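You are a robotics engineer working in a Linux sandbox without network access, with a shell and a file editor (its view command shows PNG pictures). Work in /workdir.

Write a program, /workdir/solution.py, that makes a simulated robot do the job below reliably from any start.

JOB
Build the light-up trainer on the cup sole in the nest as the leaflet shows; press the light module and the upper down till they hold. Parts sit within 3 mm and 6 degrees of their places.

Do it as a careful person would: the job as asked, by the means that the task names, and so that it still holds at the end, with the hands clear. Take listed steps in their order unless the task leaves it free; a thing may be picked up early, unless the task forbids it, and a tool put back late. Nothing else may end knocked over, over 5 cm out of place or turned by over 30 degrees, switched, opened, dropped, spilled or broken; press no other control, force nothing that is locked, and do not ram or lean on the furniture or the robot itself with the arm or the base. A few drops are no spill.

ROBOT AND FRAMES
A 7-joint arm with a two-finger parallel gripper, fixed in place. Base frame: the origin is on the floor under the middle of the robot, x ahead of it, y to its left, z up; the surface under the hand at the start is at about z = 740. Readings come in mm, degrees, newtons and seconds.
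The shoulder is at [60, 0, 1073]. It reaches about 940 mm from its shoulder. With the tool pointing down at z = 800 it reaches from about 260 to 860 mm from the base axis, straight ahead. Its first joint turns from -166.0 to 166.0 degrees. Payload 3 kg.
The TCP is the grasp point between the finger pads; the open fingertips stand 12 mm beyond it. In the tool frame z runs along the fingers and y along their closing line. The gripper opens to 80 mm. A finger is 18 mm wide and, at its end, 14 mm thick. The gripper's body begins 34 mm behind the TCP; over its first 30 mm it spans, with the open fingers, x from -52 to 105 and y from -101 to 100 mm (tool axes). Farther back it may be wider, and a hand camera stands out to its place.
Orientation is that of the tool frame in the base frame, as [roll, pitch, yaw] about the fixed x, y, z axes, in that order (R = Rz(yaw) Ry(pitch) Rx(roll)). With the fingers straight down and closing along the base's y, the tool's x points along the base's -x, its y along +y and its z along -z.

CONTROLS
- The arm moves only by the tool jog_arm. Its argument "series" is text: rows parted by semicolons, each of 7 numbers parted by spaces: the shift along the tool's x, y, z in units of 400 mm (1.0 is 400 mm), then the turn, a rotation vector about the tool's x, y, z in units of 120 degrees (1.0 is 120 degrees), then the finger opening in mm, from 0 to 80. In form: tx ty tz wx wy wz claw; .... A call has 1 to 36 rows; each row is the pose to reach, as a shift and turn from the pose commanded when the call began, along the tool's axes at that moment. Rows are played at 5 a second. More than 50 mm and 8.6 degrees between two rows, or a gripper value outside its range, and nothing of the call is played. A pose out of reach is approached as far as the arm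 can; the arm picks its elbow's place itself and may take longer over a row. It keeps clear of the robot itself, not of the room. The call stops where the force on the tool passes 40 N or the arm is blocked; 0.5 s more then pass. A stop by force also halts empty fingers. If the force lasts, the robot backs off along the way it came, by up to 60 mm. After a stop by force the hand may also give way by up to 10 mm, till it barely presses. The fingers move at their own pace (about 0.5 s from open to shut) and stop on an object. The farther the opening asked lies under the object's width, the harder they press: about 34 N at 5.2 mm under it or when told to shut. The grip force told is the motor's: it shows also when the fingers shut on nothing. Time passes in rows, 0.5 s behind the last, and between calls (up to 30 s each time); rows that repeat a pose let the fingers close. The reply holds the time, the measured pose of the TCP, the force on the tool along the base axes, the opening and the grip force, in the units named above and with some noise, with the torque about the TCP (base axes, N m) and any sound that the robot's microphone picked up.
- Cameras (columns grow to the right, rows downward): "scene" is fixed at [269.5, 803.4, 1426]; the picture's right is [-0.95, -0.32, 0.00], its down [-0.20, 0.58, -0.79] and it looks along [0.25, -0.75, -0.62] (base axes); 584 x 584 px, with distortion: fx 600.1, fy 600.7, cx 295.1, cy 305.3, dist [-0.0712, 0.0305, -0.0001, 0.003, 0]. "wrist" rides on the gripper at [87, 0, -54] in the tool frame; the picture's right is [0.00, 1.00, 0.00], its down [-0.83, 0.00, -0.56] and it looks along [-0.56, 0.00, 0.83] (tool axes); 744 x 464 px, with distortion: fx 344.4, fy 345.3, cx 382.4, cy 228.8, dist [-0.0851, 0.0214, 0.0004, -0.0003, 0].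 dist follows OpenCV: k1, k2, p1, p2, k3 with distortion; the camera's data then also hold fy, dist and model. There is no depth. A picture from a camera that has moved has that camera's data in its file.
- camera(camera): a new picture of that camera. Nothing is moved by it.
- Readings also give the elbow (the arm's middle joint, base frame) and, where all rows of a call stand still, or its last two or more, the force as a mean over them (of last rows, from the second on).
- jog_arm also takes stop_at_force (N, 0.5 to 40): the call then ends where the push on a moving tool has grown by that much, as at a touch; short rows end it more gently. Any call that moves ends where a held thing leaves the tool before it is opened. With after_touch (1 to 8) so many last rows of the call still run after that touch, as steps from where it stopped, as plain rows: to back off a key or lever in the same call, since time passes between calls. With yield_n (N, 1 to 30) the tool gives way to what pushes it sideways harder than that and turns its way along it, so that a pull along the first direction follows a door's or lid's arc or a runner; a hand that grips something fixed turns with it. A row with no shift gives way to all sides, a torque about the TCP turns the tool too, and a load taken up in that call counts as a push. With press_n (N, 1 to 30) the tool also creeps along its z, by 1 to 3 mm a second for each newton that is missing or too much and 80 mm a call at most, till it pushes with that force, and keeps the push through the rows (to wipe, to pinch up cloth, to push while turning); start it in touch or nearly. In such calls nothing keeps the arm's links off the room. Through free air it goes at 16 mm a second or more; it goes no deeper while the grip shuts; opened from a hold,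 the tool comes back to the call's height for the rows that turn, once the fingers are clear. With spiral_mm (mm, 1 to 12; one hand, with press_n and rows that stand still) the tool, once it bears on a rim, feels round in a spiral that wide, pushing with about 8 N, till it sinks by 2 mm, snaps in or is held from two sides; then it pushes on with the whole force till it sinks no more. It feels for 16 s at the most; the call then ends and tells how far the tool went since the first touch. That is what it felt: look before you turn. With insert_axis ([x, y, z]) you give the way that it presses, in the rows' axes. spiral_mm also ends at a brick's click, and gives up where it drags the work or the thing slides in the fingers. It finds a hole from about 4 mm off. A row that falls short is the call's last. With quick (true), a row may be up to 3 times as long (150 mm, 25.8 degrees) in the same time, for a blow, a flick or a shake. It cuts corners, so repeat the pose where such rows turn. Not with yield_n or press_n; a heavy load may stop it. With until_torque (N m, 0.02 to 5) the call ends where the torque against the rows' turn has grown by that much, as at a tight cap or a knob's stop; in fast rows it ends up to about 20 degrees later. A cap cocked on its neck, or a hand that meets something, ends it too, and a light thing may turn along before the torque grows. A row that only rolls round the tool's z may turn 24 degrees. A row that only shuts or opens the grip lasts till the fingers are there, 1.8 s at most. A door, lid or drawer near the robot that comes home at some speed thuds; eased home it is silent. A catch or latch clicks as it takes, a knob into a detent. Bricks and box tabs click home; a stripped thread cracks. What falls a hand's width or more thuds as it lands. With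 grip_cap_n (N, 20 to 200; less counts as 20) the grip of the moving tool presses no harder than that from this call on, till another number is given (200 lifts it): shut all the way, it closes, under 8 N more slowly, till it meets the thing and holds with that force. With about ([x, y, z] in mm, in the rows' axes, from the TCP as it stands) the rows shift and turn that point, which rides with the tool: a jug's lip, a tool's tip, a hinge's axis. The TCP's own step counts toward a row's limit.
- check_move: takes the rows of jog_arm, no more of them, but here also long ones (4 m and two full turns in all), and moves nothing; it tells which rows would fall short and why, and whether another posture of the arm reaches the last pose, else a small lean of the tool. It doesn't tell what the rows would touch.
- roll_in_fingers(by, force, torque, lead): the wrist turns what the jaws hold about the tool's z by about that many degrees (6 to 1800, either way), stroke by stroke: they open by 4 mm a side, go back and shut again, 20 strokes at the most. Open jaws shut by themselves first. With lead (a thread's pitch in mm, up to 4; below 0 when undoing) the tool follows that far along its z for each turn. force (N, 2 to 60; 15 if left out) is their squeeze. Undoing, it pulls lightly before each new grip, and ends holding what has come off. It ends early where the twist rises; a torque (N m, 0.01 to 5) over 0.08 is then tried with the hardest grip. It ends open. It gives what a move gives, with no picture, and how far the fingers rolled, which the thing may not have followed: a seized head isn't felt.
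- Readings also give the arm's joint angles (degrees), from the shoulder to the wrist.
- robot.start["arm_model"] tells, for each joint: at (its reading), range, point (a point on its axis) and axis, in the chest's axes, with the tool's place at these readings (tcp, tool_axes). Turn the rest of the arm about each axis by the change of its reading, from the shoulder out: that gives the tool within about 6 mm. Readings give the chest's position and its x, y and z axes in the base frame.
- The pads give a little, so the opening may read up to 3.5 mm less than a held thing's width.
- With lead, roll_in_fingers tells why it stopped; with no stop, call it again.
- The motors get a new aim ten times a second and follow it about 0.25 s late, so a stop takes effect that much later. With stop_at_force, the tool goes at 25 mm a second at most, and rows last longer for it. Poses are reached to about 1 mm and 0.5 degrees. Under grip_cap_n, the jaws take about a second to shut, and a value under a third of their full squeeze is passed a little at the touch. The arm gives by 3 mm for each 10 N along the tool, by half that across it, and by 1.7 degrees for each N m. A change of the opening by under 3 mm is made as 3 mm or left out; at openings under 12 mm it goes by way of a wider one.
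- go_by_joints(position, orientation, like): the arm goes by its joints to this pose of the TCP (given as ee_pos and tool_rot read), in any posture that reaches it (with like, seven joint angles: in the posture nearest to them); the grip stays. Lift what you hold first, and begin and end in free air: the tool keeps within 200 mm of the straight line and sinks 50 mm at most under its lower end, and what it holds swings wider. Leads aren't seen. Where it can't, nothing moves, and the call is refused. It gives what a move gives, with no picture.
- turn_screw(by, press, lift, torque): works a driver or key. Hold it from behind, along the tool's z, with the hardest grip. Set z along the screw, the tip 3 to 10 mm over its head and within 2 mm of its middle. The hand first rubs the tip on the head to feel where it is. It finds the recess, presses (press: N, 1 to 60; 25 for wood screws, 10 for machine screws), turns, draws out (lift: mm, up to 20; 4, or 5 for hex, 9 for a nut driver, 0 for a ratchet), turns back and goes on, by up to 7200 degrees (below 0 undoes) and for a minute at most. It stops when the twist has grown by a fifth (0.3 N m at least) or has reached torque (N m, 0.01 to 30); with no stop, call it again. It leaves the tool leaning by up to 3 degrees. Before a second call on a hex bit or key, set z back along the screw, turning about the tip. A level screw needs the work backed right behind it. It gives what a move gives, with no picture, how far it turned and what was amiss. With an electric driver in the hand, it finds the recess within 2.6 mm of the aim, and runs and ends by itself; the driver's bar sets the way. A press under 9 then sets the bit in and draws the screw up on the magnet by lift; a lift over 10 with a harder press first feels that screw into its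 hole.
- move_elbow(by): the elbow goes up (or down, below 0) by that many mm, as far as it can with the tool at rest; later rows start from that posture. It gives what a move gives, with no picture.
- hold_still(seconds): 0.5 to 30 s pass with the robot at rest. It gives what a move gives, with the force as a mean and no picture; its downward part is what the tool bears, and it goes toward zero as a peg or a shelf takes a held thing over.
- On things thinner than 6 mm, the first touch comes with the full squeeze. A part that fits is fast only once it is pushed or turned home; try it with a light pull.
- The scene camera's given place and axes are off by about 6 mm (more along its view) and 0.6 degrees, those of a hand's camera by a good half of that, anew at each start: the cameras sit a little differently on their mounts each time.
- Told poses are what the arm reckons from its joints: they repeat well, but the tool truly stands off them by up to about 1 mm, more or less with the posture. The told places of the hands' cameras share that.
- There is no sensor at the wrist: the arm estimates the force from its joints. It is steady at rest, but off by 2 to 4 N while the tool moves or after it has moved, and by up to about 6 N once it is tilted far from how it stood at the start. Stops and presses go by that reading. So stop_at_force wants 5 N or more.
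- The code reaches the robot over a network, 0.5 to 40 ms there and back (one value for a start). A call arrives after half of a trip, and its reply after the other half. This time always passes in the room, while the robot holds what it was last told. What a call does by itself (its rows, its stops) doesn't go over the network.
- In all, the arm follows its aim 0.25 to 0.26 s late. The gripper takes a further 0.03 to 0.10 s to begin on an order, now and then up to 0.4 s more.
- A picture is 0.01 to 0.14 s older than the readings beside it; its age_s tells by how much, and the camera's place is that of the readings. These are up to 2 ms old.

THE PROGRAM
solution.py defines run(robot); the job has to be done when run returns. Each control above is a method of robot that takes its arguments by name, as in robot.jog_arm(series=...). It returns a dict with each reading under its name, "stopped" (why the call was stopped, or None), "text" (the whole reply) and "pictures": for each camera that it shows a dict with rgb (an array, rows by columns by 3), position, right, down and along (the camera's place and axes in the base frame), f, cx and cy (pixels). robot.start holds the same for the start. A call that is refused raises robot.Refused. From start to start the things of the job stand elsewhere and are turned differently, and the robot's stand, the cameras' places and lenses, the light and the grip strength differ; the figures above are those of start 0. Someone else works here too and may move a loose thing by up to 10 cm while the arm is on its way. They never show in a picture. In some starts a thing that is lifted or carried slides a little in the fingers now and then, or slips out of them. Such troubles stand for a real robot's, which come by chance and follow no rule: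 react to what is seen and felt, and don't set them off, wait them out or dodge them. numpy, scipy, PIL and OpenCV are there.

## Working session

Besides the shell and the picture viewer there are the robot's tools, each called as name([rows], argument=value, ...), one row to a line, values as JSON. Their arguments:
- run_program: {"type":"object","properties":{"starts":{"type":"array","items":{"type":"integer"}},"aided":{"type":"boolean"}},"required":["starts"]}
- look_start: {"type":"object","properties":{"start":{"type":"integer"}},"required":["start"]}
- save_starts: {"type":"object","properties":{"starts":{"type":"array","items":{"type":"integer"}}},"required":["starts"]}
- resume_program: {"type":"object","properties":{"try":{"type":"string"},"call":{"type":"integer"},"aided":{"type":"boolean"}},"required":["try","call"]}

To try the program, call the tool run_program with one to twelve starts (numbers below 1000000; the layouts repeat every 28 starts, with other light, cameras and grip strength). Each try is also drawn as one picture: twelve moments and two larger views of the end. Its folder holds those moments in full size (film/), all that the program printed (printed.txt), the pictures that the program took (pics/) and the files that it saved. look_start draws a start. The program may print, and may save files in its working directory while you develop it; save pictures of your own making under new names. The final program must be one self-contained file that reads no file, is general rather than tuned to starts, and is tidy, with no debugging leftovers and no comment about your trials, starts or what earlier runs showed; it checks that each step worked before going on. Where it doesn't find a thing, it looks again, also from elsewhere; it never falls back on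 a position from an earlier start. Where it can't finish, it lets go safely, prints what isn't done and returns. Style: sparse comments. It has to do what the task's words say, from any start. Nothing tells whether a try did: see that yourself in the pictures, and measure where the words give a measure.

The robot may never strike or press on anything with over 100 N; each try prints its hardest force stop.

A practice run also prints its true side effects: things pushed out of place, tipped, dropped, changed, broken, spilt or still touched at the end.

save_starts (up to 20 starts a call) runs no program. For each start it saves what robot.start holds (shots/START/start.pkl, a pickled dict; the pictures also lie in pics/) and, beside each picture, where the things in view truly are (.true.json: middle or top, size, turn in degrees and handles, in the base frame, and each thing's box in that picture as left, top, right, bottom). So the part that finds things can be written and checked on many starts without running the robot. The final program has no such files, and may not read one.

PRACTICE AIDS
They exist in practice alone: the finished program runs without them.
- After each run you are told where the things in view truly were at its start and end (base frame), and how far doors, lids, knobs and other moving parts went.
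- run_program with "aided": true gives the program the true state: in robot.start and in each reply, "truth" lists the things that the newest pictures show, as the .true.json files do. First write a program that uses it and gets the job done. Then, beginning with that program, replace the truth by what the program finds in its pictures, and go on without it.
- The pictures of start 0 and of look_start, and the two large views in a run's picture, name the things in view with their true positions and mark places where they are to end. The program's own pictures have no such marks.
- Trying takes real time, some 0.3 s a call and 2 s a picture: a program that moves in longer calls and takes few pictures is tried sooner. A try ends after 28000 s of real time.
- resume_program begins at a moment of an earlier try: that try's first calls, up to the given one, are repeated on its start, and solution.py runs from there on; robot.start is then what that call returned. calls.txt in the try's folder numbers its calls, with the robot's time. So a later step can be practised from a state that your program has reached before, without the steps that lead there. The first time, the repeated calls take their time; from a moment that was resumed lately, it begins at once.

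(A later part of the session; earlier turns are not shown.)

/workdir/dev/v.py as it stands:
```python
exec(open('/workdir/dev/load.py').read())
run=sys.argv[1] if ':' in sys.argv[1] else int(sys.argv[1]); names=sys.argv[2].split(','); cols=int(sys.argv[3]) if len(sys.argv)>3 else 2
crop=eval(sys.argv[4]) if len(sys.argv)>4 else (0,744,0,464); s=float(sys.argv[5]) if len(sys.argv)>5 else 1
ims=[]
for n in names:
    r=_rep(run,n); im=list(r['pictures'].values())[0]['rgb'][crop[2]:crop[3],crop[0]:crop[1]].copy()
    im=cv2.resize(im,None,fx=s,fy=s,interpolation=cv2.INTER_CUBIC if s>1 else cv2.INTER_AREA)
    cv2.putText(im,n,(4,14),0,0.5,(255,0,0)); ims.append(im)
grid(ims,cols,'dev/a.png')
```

```bash
cd /workdir; F='track\|gripped\|calibr\|nest\|leaflet\|sits\|felt\|lower\|press\|hover\|last look'; grep -v "$F" runs/043_start37/log.txt | cut -c1-260 | tail -13; python dev/v.py 43:37 $(grep -m1 'search light module' runs/043_start37/log.txt | awk '{n=substr($2,2); print "p" n-2 ",p" n-1 ",p" n}'),$(grep 'search light module' runs/043_start37/log.txt | tail -1 | awk '{n=substr($2,2); print "p" n-2 ",p" n-1 ",p" n}') 3 "(150,600,60,400)" 1.4
```

```text
  846 p104 examine light module []
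  849 p105 examine light module []
  854 p106 examine light module []
  897 p113 survey [('lasted upper', [792.0, 247.0, 776.0], 96, 0.99), ('midsole', [551.0, 219.0, 744.0], 0, 1.0), ('forefoot pod', [861.0, -116.0, 748.0], 0, 0.97), ('arch support', [703.0, -264.0, 748.0], 0, 0.91), ('forefoot pod', [537.0, -274.0, 748.0], 0, 
  915 p116 disc (659.0 -138.0 748.5 | 0.0 0.0 0.0) 0.0
  915 p116 disc (759.1 -138.4 749.7 | 0.0 0.0 0.0) 0.0
  915 p116 strays [((717.4 -5.5 762.7 | 92.1 46.8 5.1), 0.41), ((709.8 25.5 763.3 | 167.8 -9.4 90.4), 0.54), ((714.7 -75.5 757.6 | -61.4 -21.2 176.8), 0.29), ((724.1 -27.2 810.0 | -71.1 -30.4 -5.2), 0.24)]
  915 p116 search light module None [('light', -36, 53, 13, 160, 90), ('cup s', 0, 0, 5, 0, 0)]
  952 p121 survey [('midsole', [551.0, 219.0, 744.0], 0, 1.0), ('forefoot pod', [861.0, -116.0, 748.0], 0, 0.97), ('arch support', [703.0, -264.0, 748.0], 0, 0.91), ('forefoot pod', [537.0, -274.0, 748.0], 0, 0.97), ('toe pad', [768.0, -240.0, 748.0], 0, 0.93)
  996 p129 survey [('arch support', [703.0, -264.0, 748.0], 0, 0.91), ('forefoot pod', [537.0, -274.0, 748.0], 0, 0.97), ('toe pad', [768.0, -240.0, 748.0], 0, 0.93), ('lasted upper', [792.0, 248.0, 776.0], 96, 0.99), ('midsole', [551.0, 218.0, 744.0], 0, 1.0)
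  996 p129 Trouble: no light module was found
  996 p129   at (381.3 -8.9 205.5 | 180.0 -0.1 -119.2) 0.0 None [('light', -36, 53, 13, 160, 90), ('cup s', 0, 0, 5, 0, 0)]
  997 p129 Not done: fitting the light module, fitting the arch support, fitting the forefoot pod, fitting the forefoot pod, fitting the toe pad, fitting the midsole, fitting the upper
```

View /workdir/dev/a.png

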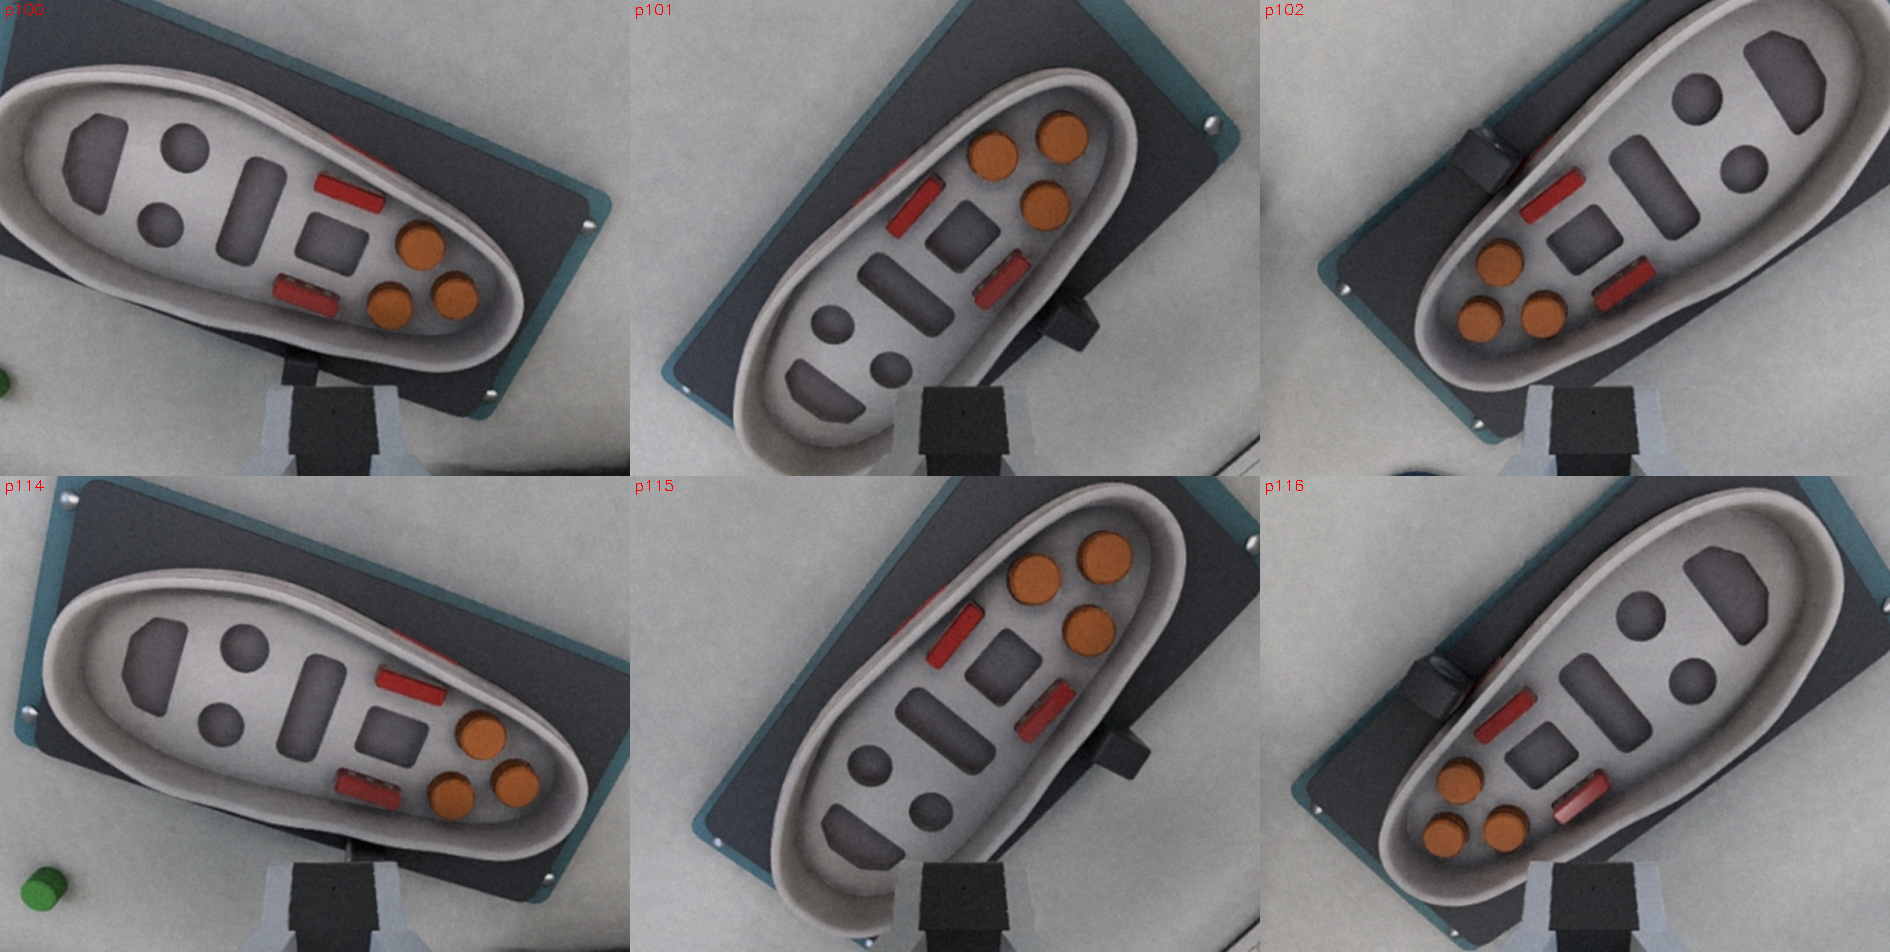

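```bash
cd /workdir; F='strays\|track\|gripped\|calibr\|nest\|leaflet\|sits\|lower\|press\|hover\|last look\|  at \|survey\|could not be'; for s in 30 50; do grep -v "$F" runs/043_start$s/log.txt | sed 's/array//; s/, (.cup s.*//' | cut -c1-210 | awk '/DROP light bar/{on=1} /DROP light module/{on=0} on' | head -52; echo; done; grep STOP runs/043_start[35]0/log.txt | grep -v 'left the' | cut -c1-90
```

```text
  677 p89 DROP light bar mode 1 [-41.43  -9.06  58.4 ]
  679 p89 Trouble: test drop
  692 p92 search light bar ((-40.6 -6.8 -0.8 | 4.9 -23.3 -179.0), ([-37.67,  -6.11,   6.06]), False) [('light', -39, -6, 6, -179, 22)
  692 p92 shift light bar [ 43. 612. 784. -97.  15.  -2.] [ 42. 469. 770. 174.  -2. -15.] (-39.3 -5.8 23.1 | -180.0 -15.0 171.1) 5
  740 p95 examine light bar [((402.6 314.6 740.0 | 0.0 0.0 35.0), 0.62), ((506.7 163.6 740.0 | 0.0 0.0 142.1), 0.88)]
  746 p96 examine light bar [((403.4 314.6 740.0 | 0.0 0.0 37.8), 0.96)]
  790 p99 felt [-27.   22.    8.4] 0.14 -0.04
  796 p101 examine light bar [((507.1 165.4 740.0 | 0.0 0.0 135.5), 0.59)]
  801 p102 examine light bar [((505.9 164.3 740.0 | 0.0 0.0 143.8), 0.97)]
  820 p105 DROP light bar mode 1 [-40.12 -18.74  58.69]
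  821 p105 Trouble: test drop
  834 p108 search light bar ((-37.1 -24.3 -0.3 | -19.0 -10.6 179.2), ([-35.85, -26.78,   6.66]), False) [('light', -36, -26, 7, 0, 27), ('light', -26, 25, 1, 0, 0)
  834 p108 rub (-32.5 -23.4 29.2 | 180.0 0.0 75.0) [11.31 11.31  0.  ] 0.35
  850 p108   touched [-32.78 -22.52  17.23] [-1.1, -2.5, 0.5]
  856 p108   rubbed [-16.55  -6.33  -0.77] [-1.0, -1.4, -1.2]
  871 p111 search light bar ((-38.4 -25.2 -1.0 | 4.7 22.2 -2.5), ([-35.55, -25.9 ,   5.96]), False) [('light', -37, -26, 6, -2, 19), ('light', -28, 24, 1, 0, 0)
  871 p111 rub (-32.2 -22.5 30.4 | -180.0 0.0 -105.0) [11.31 11.31  0.  ] 0.35
  882 p111   touched [-32.32 -22.1   17.02] [1.2, -2.1, 0.0]
  888 p111   rubbed [-15.51 -12.48  -0.68] [-0.7, -2.9, 1.2]
  904 p114 search light bar ((-35.9 -27.9 -1.0 | 5.7 -20.4 179.3), ([-33.32, -27.15,   5.95]), False) [('light', -34, -26, 5, 0, 18), ('light', -27, 24, 1, 0, 0)
  904 p114 rub (-29.9 -23.8 30.1 | 180.0 0.0 75.0) [11.31 11.31  0.  ] 0.35
  916 p114   touched [-30.07 -23.28  16.22] [-0.8, -1.5, -0.6]
  924 p114   rubbed [-20.05  -9.25  -1.38] [2.5, 2.9, 2.9]
  938 p117 search light bar ((-35.9 -25.5 -2.1 | -3.1 -20.9 -179.5), ([-33.26, -25.91,   4.93]), False) [('light', -34, -26, 5, 1, 17), ('light', -28, 24, 1, 0, 0)
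  938 p117 rub (-29.9 -22.5 29.1 | -180.0 0.0 -105.0) [11.31 11.31  0.  ] 0.35
  950 p117   touched [-29.9  -22.28  15.71] [-1.0, -1.2, -0.1]
  956 p117   rubbed [-12.35 -11.81  -0.79] [-1.9, -1.1, -0.6]
  972 p120 search light bar ((-32.9 -27.9 -1.7 | -5.9 21.5 -1.9), ([-30.19, -27.21,   5.23]), False) [('light', -30, -26, 5, -1, 15), ('light', -27, 24, 1, 0, 0)
  972 p120 rub (-26.8 -23.8 29.6 | 180.0 0.0 75.0) [11.31 11.31  0.  ] 0.35
  984 p120   touched [-26.8  -23.02  15.  ] [-0.8, -1.6, 0.1]
  990 p120   rubbed [-10.32 -14.61  -1.2 ] [-1.1, -1.8, 1.1]
 1004 p123 search light bar ((-31.9 -27.8 -2.5 | -4.6 20.9 0.4), ([-29.23, -27.13,   4.48]), False) [('light', -30, -26, 5, 0, 14), ('light', -27, 24, 1, 1, 0)
 1004 p123 rub (-25.8 -23.7 28.7 | -180.0 0.0 -105.0) [11.31 11.31  0.  ] 0.35
 1016 p123   touched [-26.49 -23.13  15.2 ] [-0.7, -1.2, 0.3]
 1022 p123   rubbed [-17.09 -13.54   0.3 ] [-0.7, -1.3, -1.5]
 1038 p126 search light bar ((-30.8 -28.3 -2.5 | -5.4 19.6 -0.6), ([-28.3 , -27.58,   4.52]), False) [('light', -29, -26, 4, 0, 14), ('light', -27, 24, 1, 1, 0)
 1038 p126 rub (-24.9 -24.2 28.5 | 180.0 0.0 75.0) [11.31 11.31  0.  ] 0.35
 1050 p126   touched [-24.77 -23.99  14.8 ] [-1.2, -0.9, 0.1]
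 1057 p126   rubbed [ -7.3  -12.32  -0.4 ] [-0.9, -2.1, 1.6]
 1071 p129 search light bar ((-28.7 -27.3 -3.7 | 2.4 -14.8 -180.0), ([-26.74, -26.99,   3.51]), False) [('light', -27, -26, 4, 0, 11), ('light', -27, 24, 1, 1, 0)
 1081 p129 felt [-27.  -22.    8.4] 0.12 -0.43
 1089 p131 examine light module [((649.4 276.4 740.0 | 0.0 0.0 13.7), 0.92)]

  425 p61 DROP light bar mode 2 [-11.95  35.34  58.66]
  426 p61 Trouble: test drop
  440 p64 search light bar ((13.3 60.2 -2.7 | 3.7 -0.9 0.4), ([13.16, 59.74,  4.82]), False) [('light', 14, 60, 5, 0, 0)
  440 p64 shift light bar [  3. 617. 780.  -3.  -0.   0.] [  4. 395. 761. 146.  -0.  -0.] (13.2 65.7 17.8 | -180.0 0.0 -90.5) 16
  473 p67 examine light bar [((461.6 24.7 740.0 | 0.0 0.0 60.2), 0.74)]
  509 p70 felt [-27.   22.    8.4] 0.05 0.07
  526 p72 examine light bar [((831.4 -328.4 740.0 | 0.0 0.0 67.2), 0.94)]
  526 p72 shift light bar [-23. 835. 756.  23.  11. -26.] [-20. 682. 756. -40. -18. -22.] (378.3 213.6 -5.6 | -180.0 28.0 -90.5) 11
  564 p75 examine light bar [((700.5 -239.5 740.0 | 0.0 0.0 12.9), 0.85)]
  575 p77 STOP stopped in row 5: the held thing left the tool; the commanded pose is now the measured one [700.9, -242.6, 787.5] [-0.1, 1.0, -0.2] []
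  576 p77 Trouble: the part left the fingers
  588 p80 search light bar ((287.8 86.2 -19.8 | -84.4 -3.3 -85.4), ([295.28,  86.83, -19.07]), True) [('light', -26, 26, 0, 179, 0)
  592 p81 examine light bar [((698.6 -240.3 744.0 | 90.0 0.0 4.9), 0.91)]
  596 p82 examine light bar [((698.6 -238.7 744.0 | 90.0 0.0 5.0), 0.79)]
  596 p82 shift light bar [-22. 688. 756. 118.  25.  13.] [-22. 635. 758.  58. -36.  22.] (301.1 87.0 -5.6 | 180.0 28.0 5.5) 16
  627 p85 examine light bar [((644.0 -238.7 740.0 | 0.0 0.0 117.7), 0.65)]
  632 p86 examine light bar [((643.3 -239.0 740.0 | 0.0 0.0 126.5), 0.96)]
  653 p89 DROP light bar mode 0 [-26.98 -22.11  52.52]
  654 p89 Trouble: test drop
  667 p92 search light bar ((-26.5 -23.2 -4.0 | 32.3 -0.1 -1.7), ([-26.64, -27.21,   2.37]), False) [('light', -26, 26, 0, 179, 0), ('light', -26, -27, 4, -1, 149)
  667 p92 rub (-24.2 -23.1 22.4 | 180.0 0.0 89.6) [ 8.09 13.8   0.  ] 0.35
  678 p92   touched [-23.93 -23.32  12.95] [-0.3, 0.0, 2.6]
  684 p92   rubbed [-9.89 -9.09 -0.75] [-1.0, 1.4, 2.5]
  697 p95 search light bar None [('light', -26, 25, 0, -179, 0), ('light', -25, -26, 0, 0, 180)
  747 p106 search light bar ((-26.6 -27.5 -7.0 | 4.6 -2.8 179.7), ([-26.23, -26.94,   0.51]), False) [('light', -26, 25, 0, -179, 0), ('light', -25, -26, 0, 0, 180)
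  747 p106 rub (-23.8 -22.8 20.9 | 180.0 0.0 89.6) [ 8.09 13.8   0.  ] 0.35
  759 p106   touched [-23.54 -22.42   8.74] [0.9, 0.3, 1.9]
  767 p106   rubbed [-17.26  -6.52  -1.96] [5.2, 4.1, 4.8]
  781 p109 search light bar None [('light', -26, 25, 0, 179, 0), ('light', -26, -26, 0, -1, 180)
  832 p120 search light bar ((-28.1 -30.0 -7.2 | 13.5 -3.8 179.4), ([-27.59, -28.3 ,   0.06]), False) [('light', -26, 25, 0, 179, 0), ('light', -26, -26, 0, -1, 180)
  832 p120 rub (-22.7 -20.0 21.0 | 180.0 0.0 89.6) [ 8.09 13.8   0.  ] 0.35
  843 p120   touched [-22.06 -19.75   8.73] [1.2, 1.0, 2.5]
  849 p120   rubbed [-13.64 -13.22  -1.17] [0.0, -2.1, 4.7]
  862 p123 search light bar None [('light', -26, 24, 0, 179, 0), ('light', -25, -26, 0, 0, 180)
  909 p134 search light bar ((-27.4 -29.6 -7.6 | 11.8 -4.8 -179.8), ([-26.76, -28.08,  -0.25]), False) [('light', -26, 24, 0, 179, 0), ('light', -25, -26, 0, 0, 180)
  909 p134 rub (-21.9 -19.8 20.9 | 180.0 0.0 89.6) [ 8.09 13.8   0.  ] 0.35
  920 p134   touched [-22.1  -19.19   8.9 ] [-0.5, 0.7, 1.7]
  926 p134   rubbed [-8.32 -9.54 -1.1 ] [0.6, 2.5, 2.3]
  939 p137 search light bar ((-26.3 -26.1 -8.2 | -0.1 1.3 -0.1), ([-26.09, -26.08,  -0.69]), False) [('light', -26, 24, 0, 179, 0), ('light', -25, -25, 0, 0, 180)
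  948 p137 felt [-27.  -22.    8.4] 0.09 -0.19
  957 p139 examine light module [((484.5 -377.8 740.0 | 0.0 0.0 24.4), 0.94)]

runs/043_start30/log.txt:  850 p108 STOP stopped in row 32: the force on the tool passed i
runs/043_start30/log.txt:  882 p111 STOP stopped in row 29: the force on the tool passed i
runs/043_start30/log.txt:  950 p117 STOP stopped in row 29: the force on the tool passed i
runs/043_start30/log.txt:  984 p120 STOP stopped in row 28: the force on the tool passed i
runs/043_start30/log.txt: 1016 p123 STOP stopped in row 27: the force on the tool passed i
runs/043_start30/log.txt: 1050 p126 STOP stopped in row 29: the force on the tool passed i
runs/043_start50/log.txt:  678 p92 STOP stopped in row 29: the force on the tool passed it
runs/043_start50/log.txt:  843 p120 STOP stopped in row 26: the force on the tool passed i
runs/043_start50/log.txt:  920 p134 STOP stopped in row 27: the force on the tool passed i
```

```bash
cd /workdir; F='strays\|track\|gripped\|calibr\|nest\|leaflet\|lower\|press\|hover\|last look\|  at \|survey'; grep -v "$F" runs/043_start50/log.txt | sed 's/array//; s/, (.cup s.*//' | cut -c1-210 | awk '/DROP midsole/{on=1} on' | head -24; echo; grep -v "$F" runs/043_start30/log.txt | sed 's/array//; s/, (.cup s.*//' | cut -c1-210 | awk '/DROP toe/{on=1} on' | head -10; grep -h -A1 'left the tool' runs/04[013]_start*/log.txt | grep STOP | sed 's/: the held.*one//' | cut -c1-70
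```

```text
 1568 p212 DROP midsole mode 1 [-8.04 -2.86 57.8 ]
 1569 p212 Trouble: test drop
 1584 p215 search midsole ((-3.5 -1.2 18.7 | -0.1 3.0 -0.5), ([-2.39, -0.15, 22.88]), False) [('midso', -2, 1, 19, 0, 4)
 1584 p215 Trouble: the midsole could not be taken where it lay
 1596 p218 search midsole ((-3.8 -1.2 18.2 | -1.2 3.0 -0.4), ([-2.71,  0.03, 22.35]), False) [('midso', -2, 1, 19, 0, 4)
 1596 p218 shift midsole [  5. 550. 796. -95.  41.  -2.] [ 35. 410. 756. 145. -22. -31.] (1.4 -0.6 34.4 | -178.4 -40.9 178.6) 3
 1644 p221 examine midsole [((399.1 233.9 740.0 | 0.0 0.0 -179.4), 1.0)]
 1690 p224 felt [65.   0.  16.4] -0.15 0.12
 1698 p224 felt [-70.    0.   16.4] -0.15 0.22
 1702 p225 sits midsole (-0.9 -0.9 0.0 | 0.0 0.0 -0.1) 0.64 1.0 [('midso', 2, 1, 12, 0, 0)
 1708 p226 examine lasted upper [((739.0 472.9 780.5 | 96.0 -5.4 -65.1), 0.94)]
 1712 p227 examine lasted upper [((739.1 473.0 780.5 | 96.0 -5.4 -65.7), 0.99)]
 1712 p227   refined (738.8 472.8 780.9 | 95.8 -4.8 -65.3)
 1712 p227 shift lasted upper [ 41. 731. 764. 166. -17. -45.] [ 34. 661. 858.  56.  34. -23.] (-433.7 7.6 2.2 | 172.8 -47.5 119.1) 16
 1736 p229 STOP stopped in row 11: the held thing left the tool; the commanded pose is now the measured one [610.6, 365.8, 887.0] [0.8, -0.4, 0.7] []
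 1738 p229 Trouble: the part left the fingers
 1755 p232 search lasted upper ((-293.2 -53.0 -21.0 | -1.4 0.2 -96.1), ([-290.46,  -53.51,   36.47]), True) [('cup s', 3, 1, 4, 0, 0)]
 1760 p233 examine lasted upper [((552.1 339.9 740.0 | 0.0 0.0 174.0), 0.91)]
 1780 p236 DROP lasted upper mode 0 [-64.74   0.07 157.64]
 1781 p236 Trouble: test drop
 1796 p239 search lasted upper ((1.7 2.7 16.7 | 1.5 -0.6 -1.5), ([ 1.15,  2.6 , 74.22]), False) [('laste', 3, 2, 75, 0, 0)
 1807 p239 felt [-50.    0.  131.4] -0.15 2.72
 1814 p240 sits lasted upper (0.8 0.6 0.0 | 0.0 0.0 -0.3) 0.84 0.93 [('laste', 2, 2, 74, 0, 0)
 1815 p240 The trainer is built.

 1691 p207 DROP toe pad mode 1 [79.4  -8.11 58.6 ]
 1692 p207 Trouble: test drop
 1705 p210 search toe pad ((80.7 -9.4 -0.1 | -15.6 -5.6 -0.2), ([80.03, -7.4 ,  7.1 ]), False) [('toe p', 80, -8, 7, 0, 15)
 1705 p210 rub (81.3 -12.0 31.7 | 180.0 0.0 -45.0) [-4.15 15.45  0.  ] 0.35
 1719 p210   touched [ 82.62 -12.72  16.42] [-0.9, -2.2, 0.4]
 1726 p210   rubbed [75.27  3.15  8.02] [-4.2, 1.9, 4.7]
 1728 p210 Trouble: the toe pad could not be taken where it lay
 1741 p213 search toe pad ((80.2 3.6 -5.0 | 1.6 6.7 -0.3), ([81.08,  3.37,  2.47]), False) [('toe p', 81, 4, 1, 0, 0)
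 1751 p213 felt [80.   4.1  8.4] -0.03 -0.04
 1755 p214 sits toe pad (2.5 -0.5 0.0 | 0.0 0.0 0.7) 0.56 1.0 [('toe p', 81, 4, 1, 0, 0)
  653 p83 STOP stopped in row 15 [505.2, 467.3, 820.0] [1.6, -1.9, 0.7
 1516 p185 STOP stopped in row 8 [355.6, 662.3, 919.6] [2.8, -0.6, -0.
  490 p57 STOP stopped in row 12 [615.1, 377.4, 827.8] [1.4, -3.1, -0.
  527 p66 STOP stopped in row 12 [486.4, 446.3, 828.7] [0.4, 0.2, -0.7
  936 p113 STOP stopped in row 5 [238.9, 677.0, 920.1] [1.1, 0.0, -0.4
   81 p18 STOP stopped in row 8 [481.9, 383.9, 816.2] [-0.7, -0.1, -0.
  153 p28 STOP stopped in row 8 [479.5, 301.1, 827.6] [-1.0, -2.3, -1.
  514 p68 STOP stopped in row 15 [423.8, 294.7, 797.6] [-0.6, -1.6, -1
 1256 p150 STOP stopped in row 10 [639.8, 307.7, 827.7] [-0.4, -1.9, -
 1329 p163 STOP stopped in row 33 [449.6, 274.7, 840.9] [0.9, -0.6, -0
  575 p77 STOP stopped in row 5 [700.9, -242.6, 787.5] [-0.1, 1.0, -0.
 1736 p229 STOP stopped in row 11 [610.6, 365.8, 887.0] [0.8, -0.4, 0.
```

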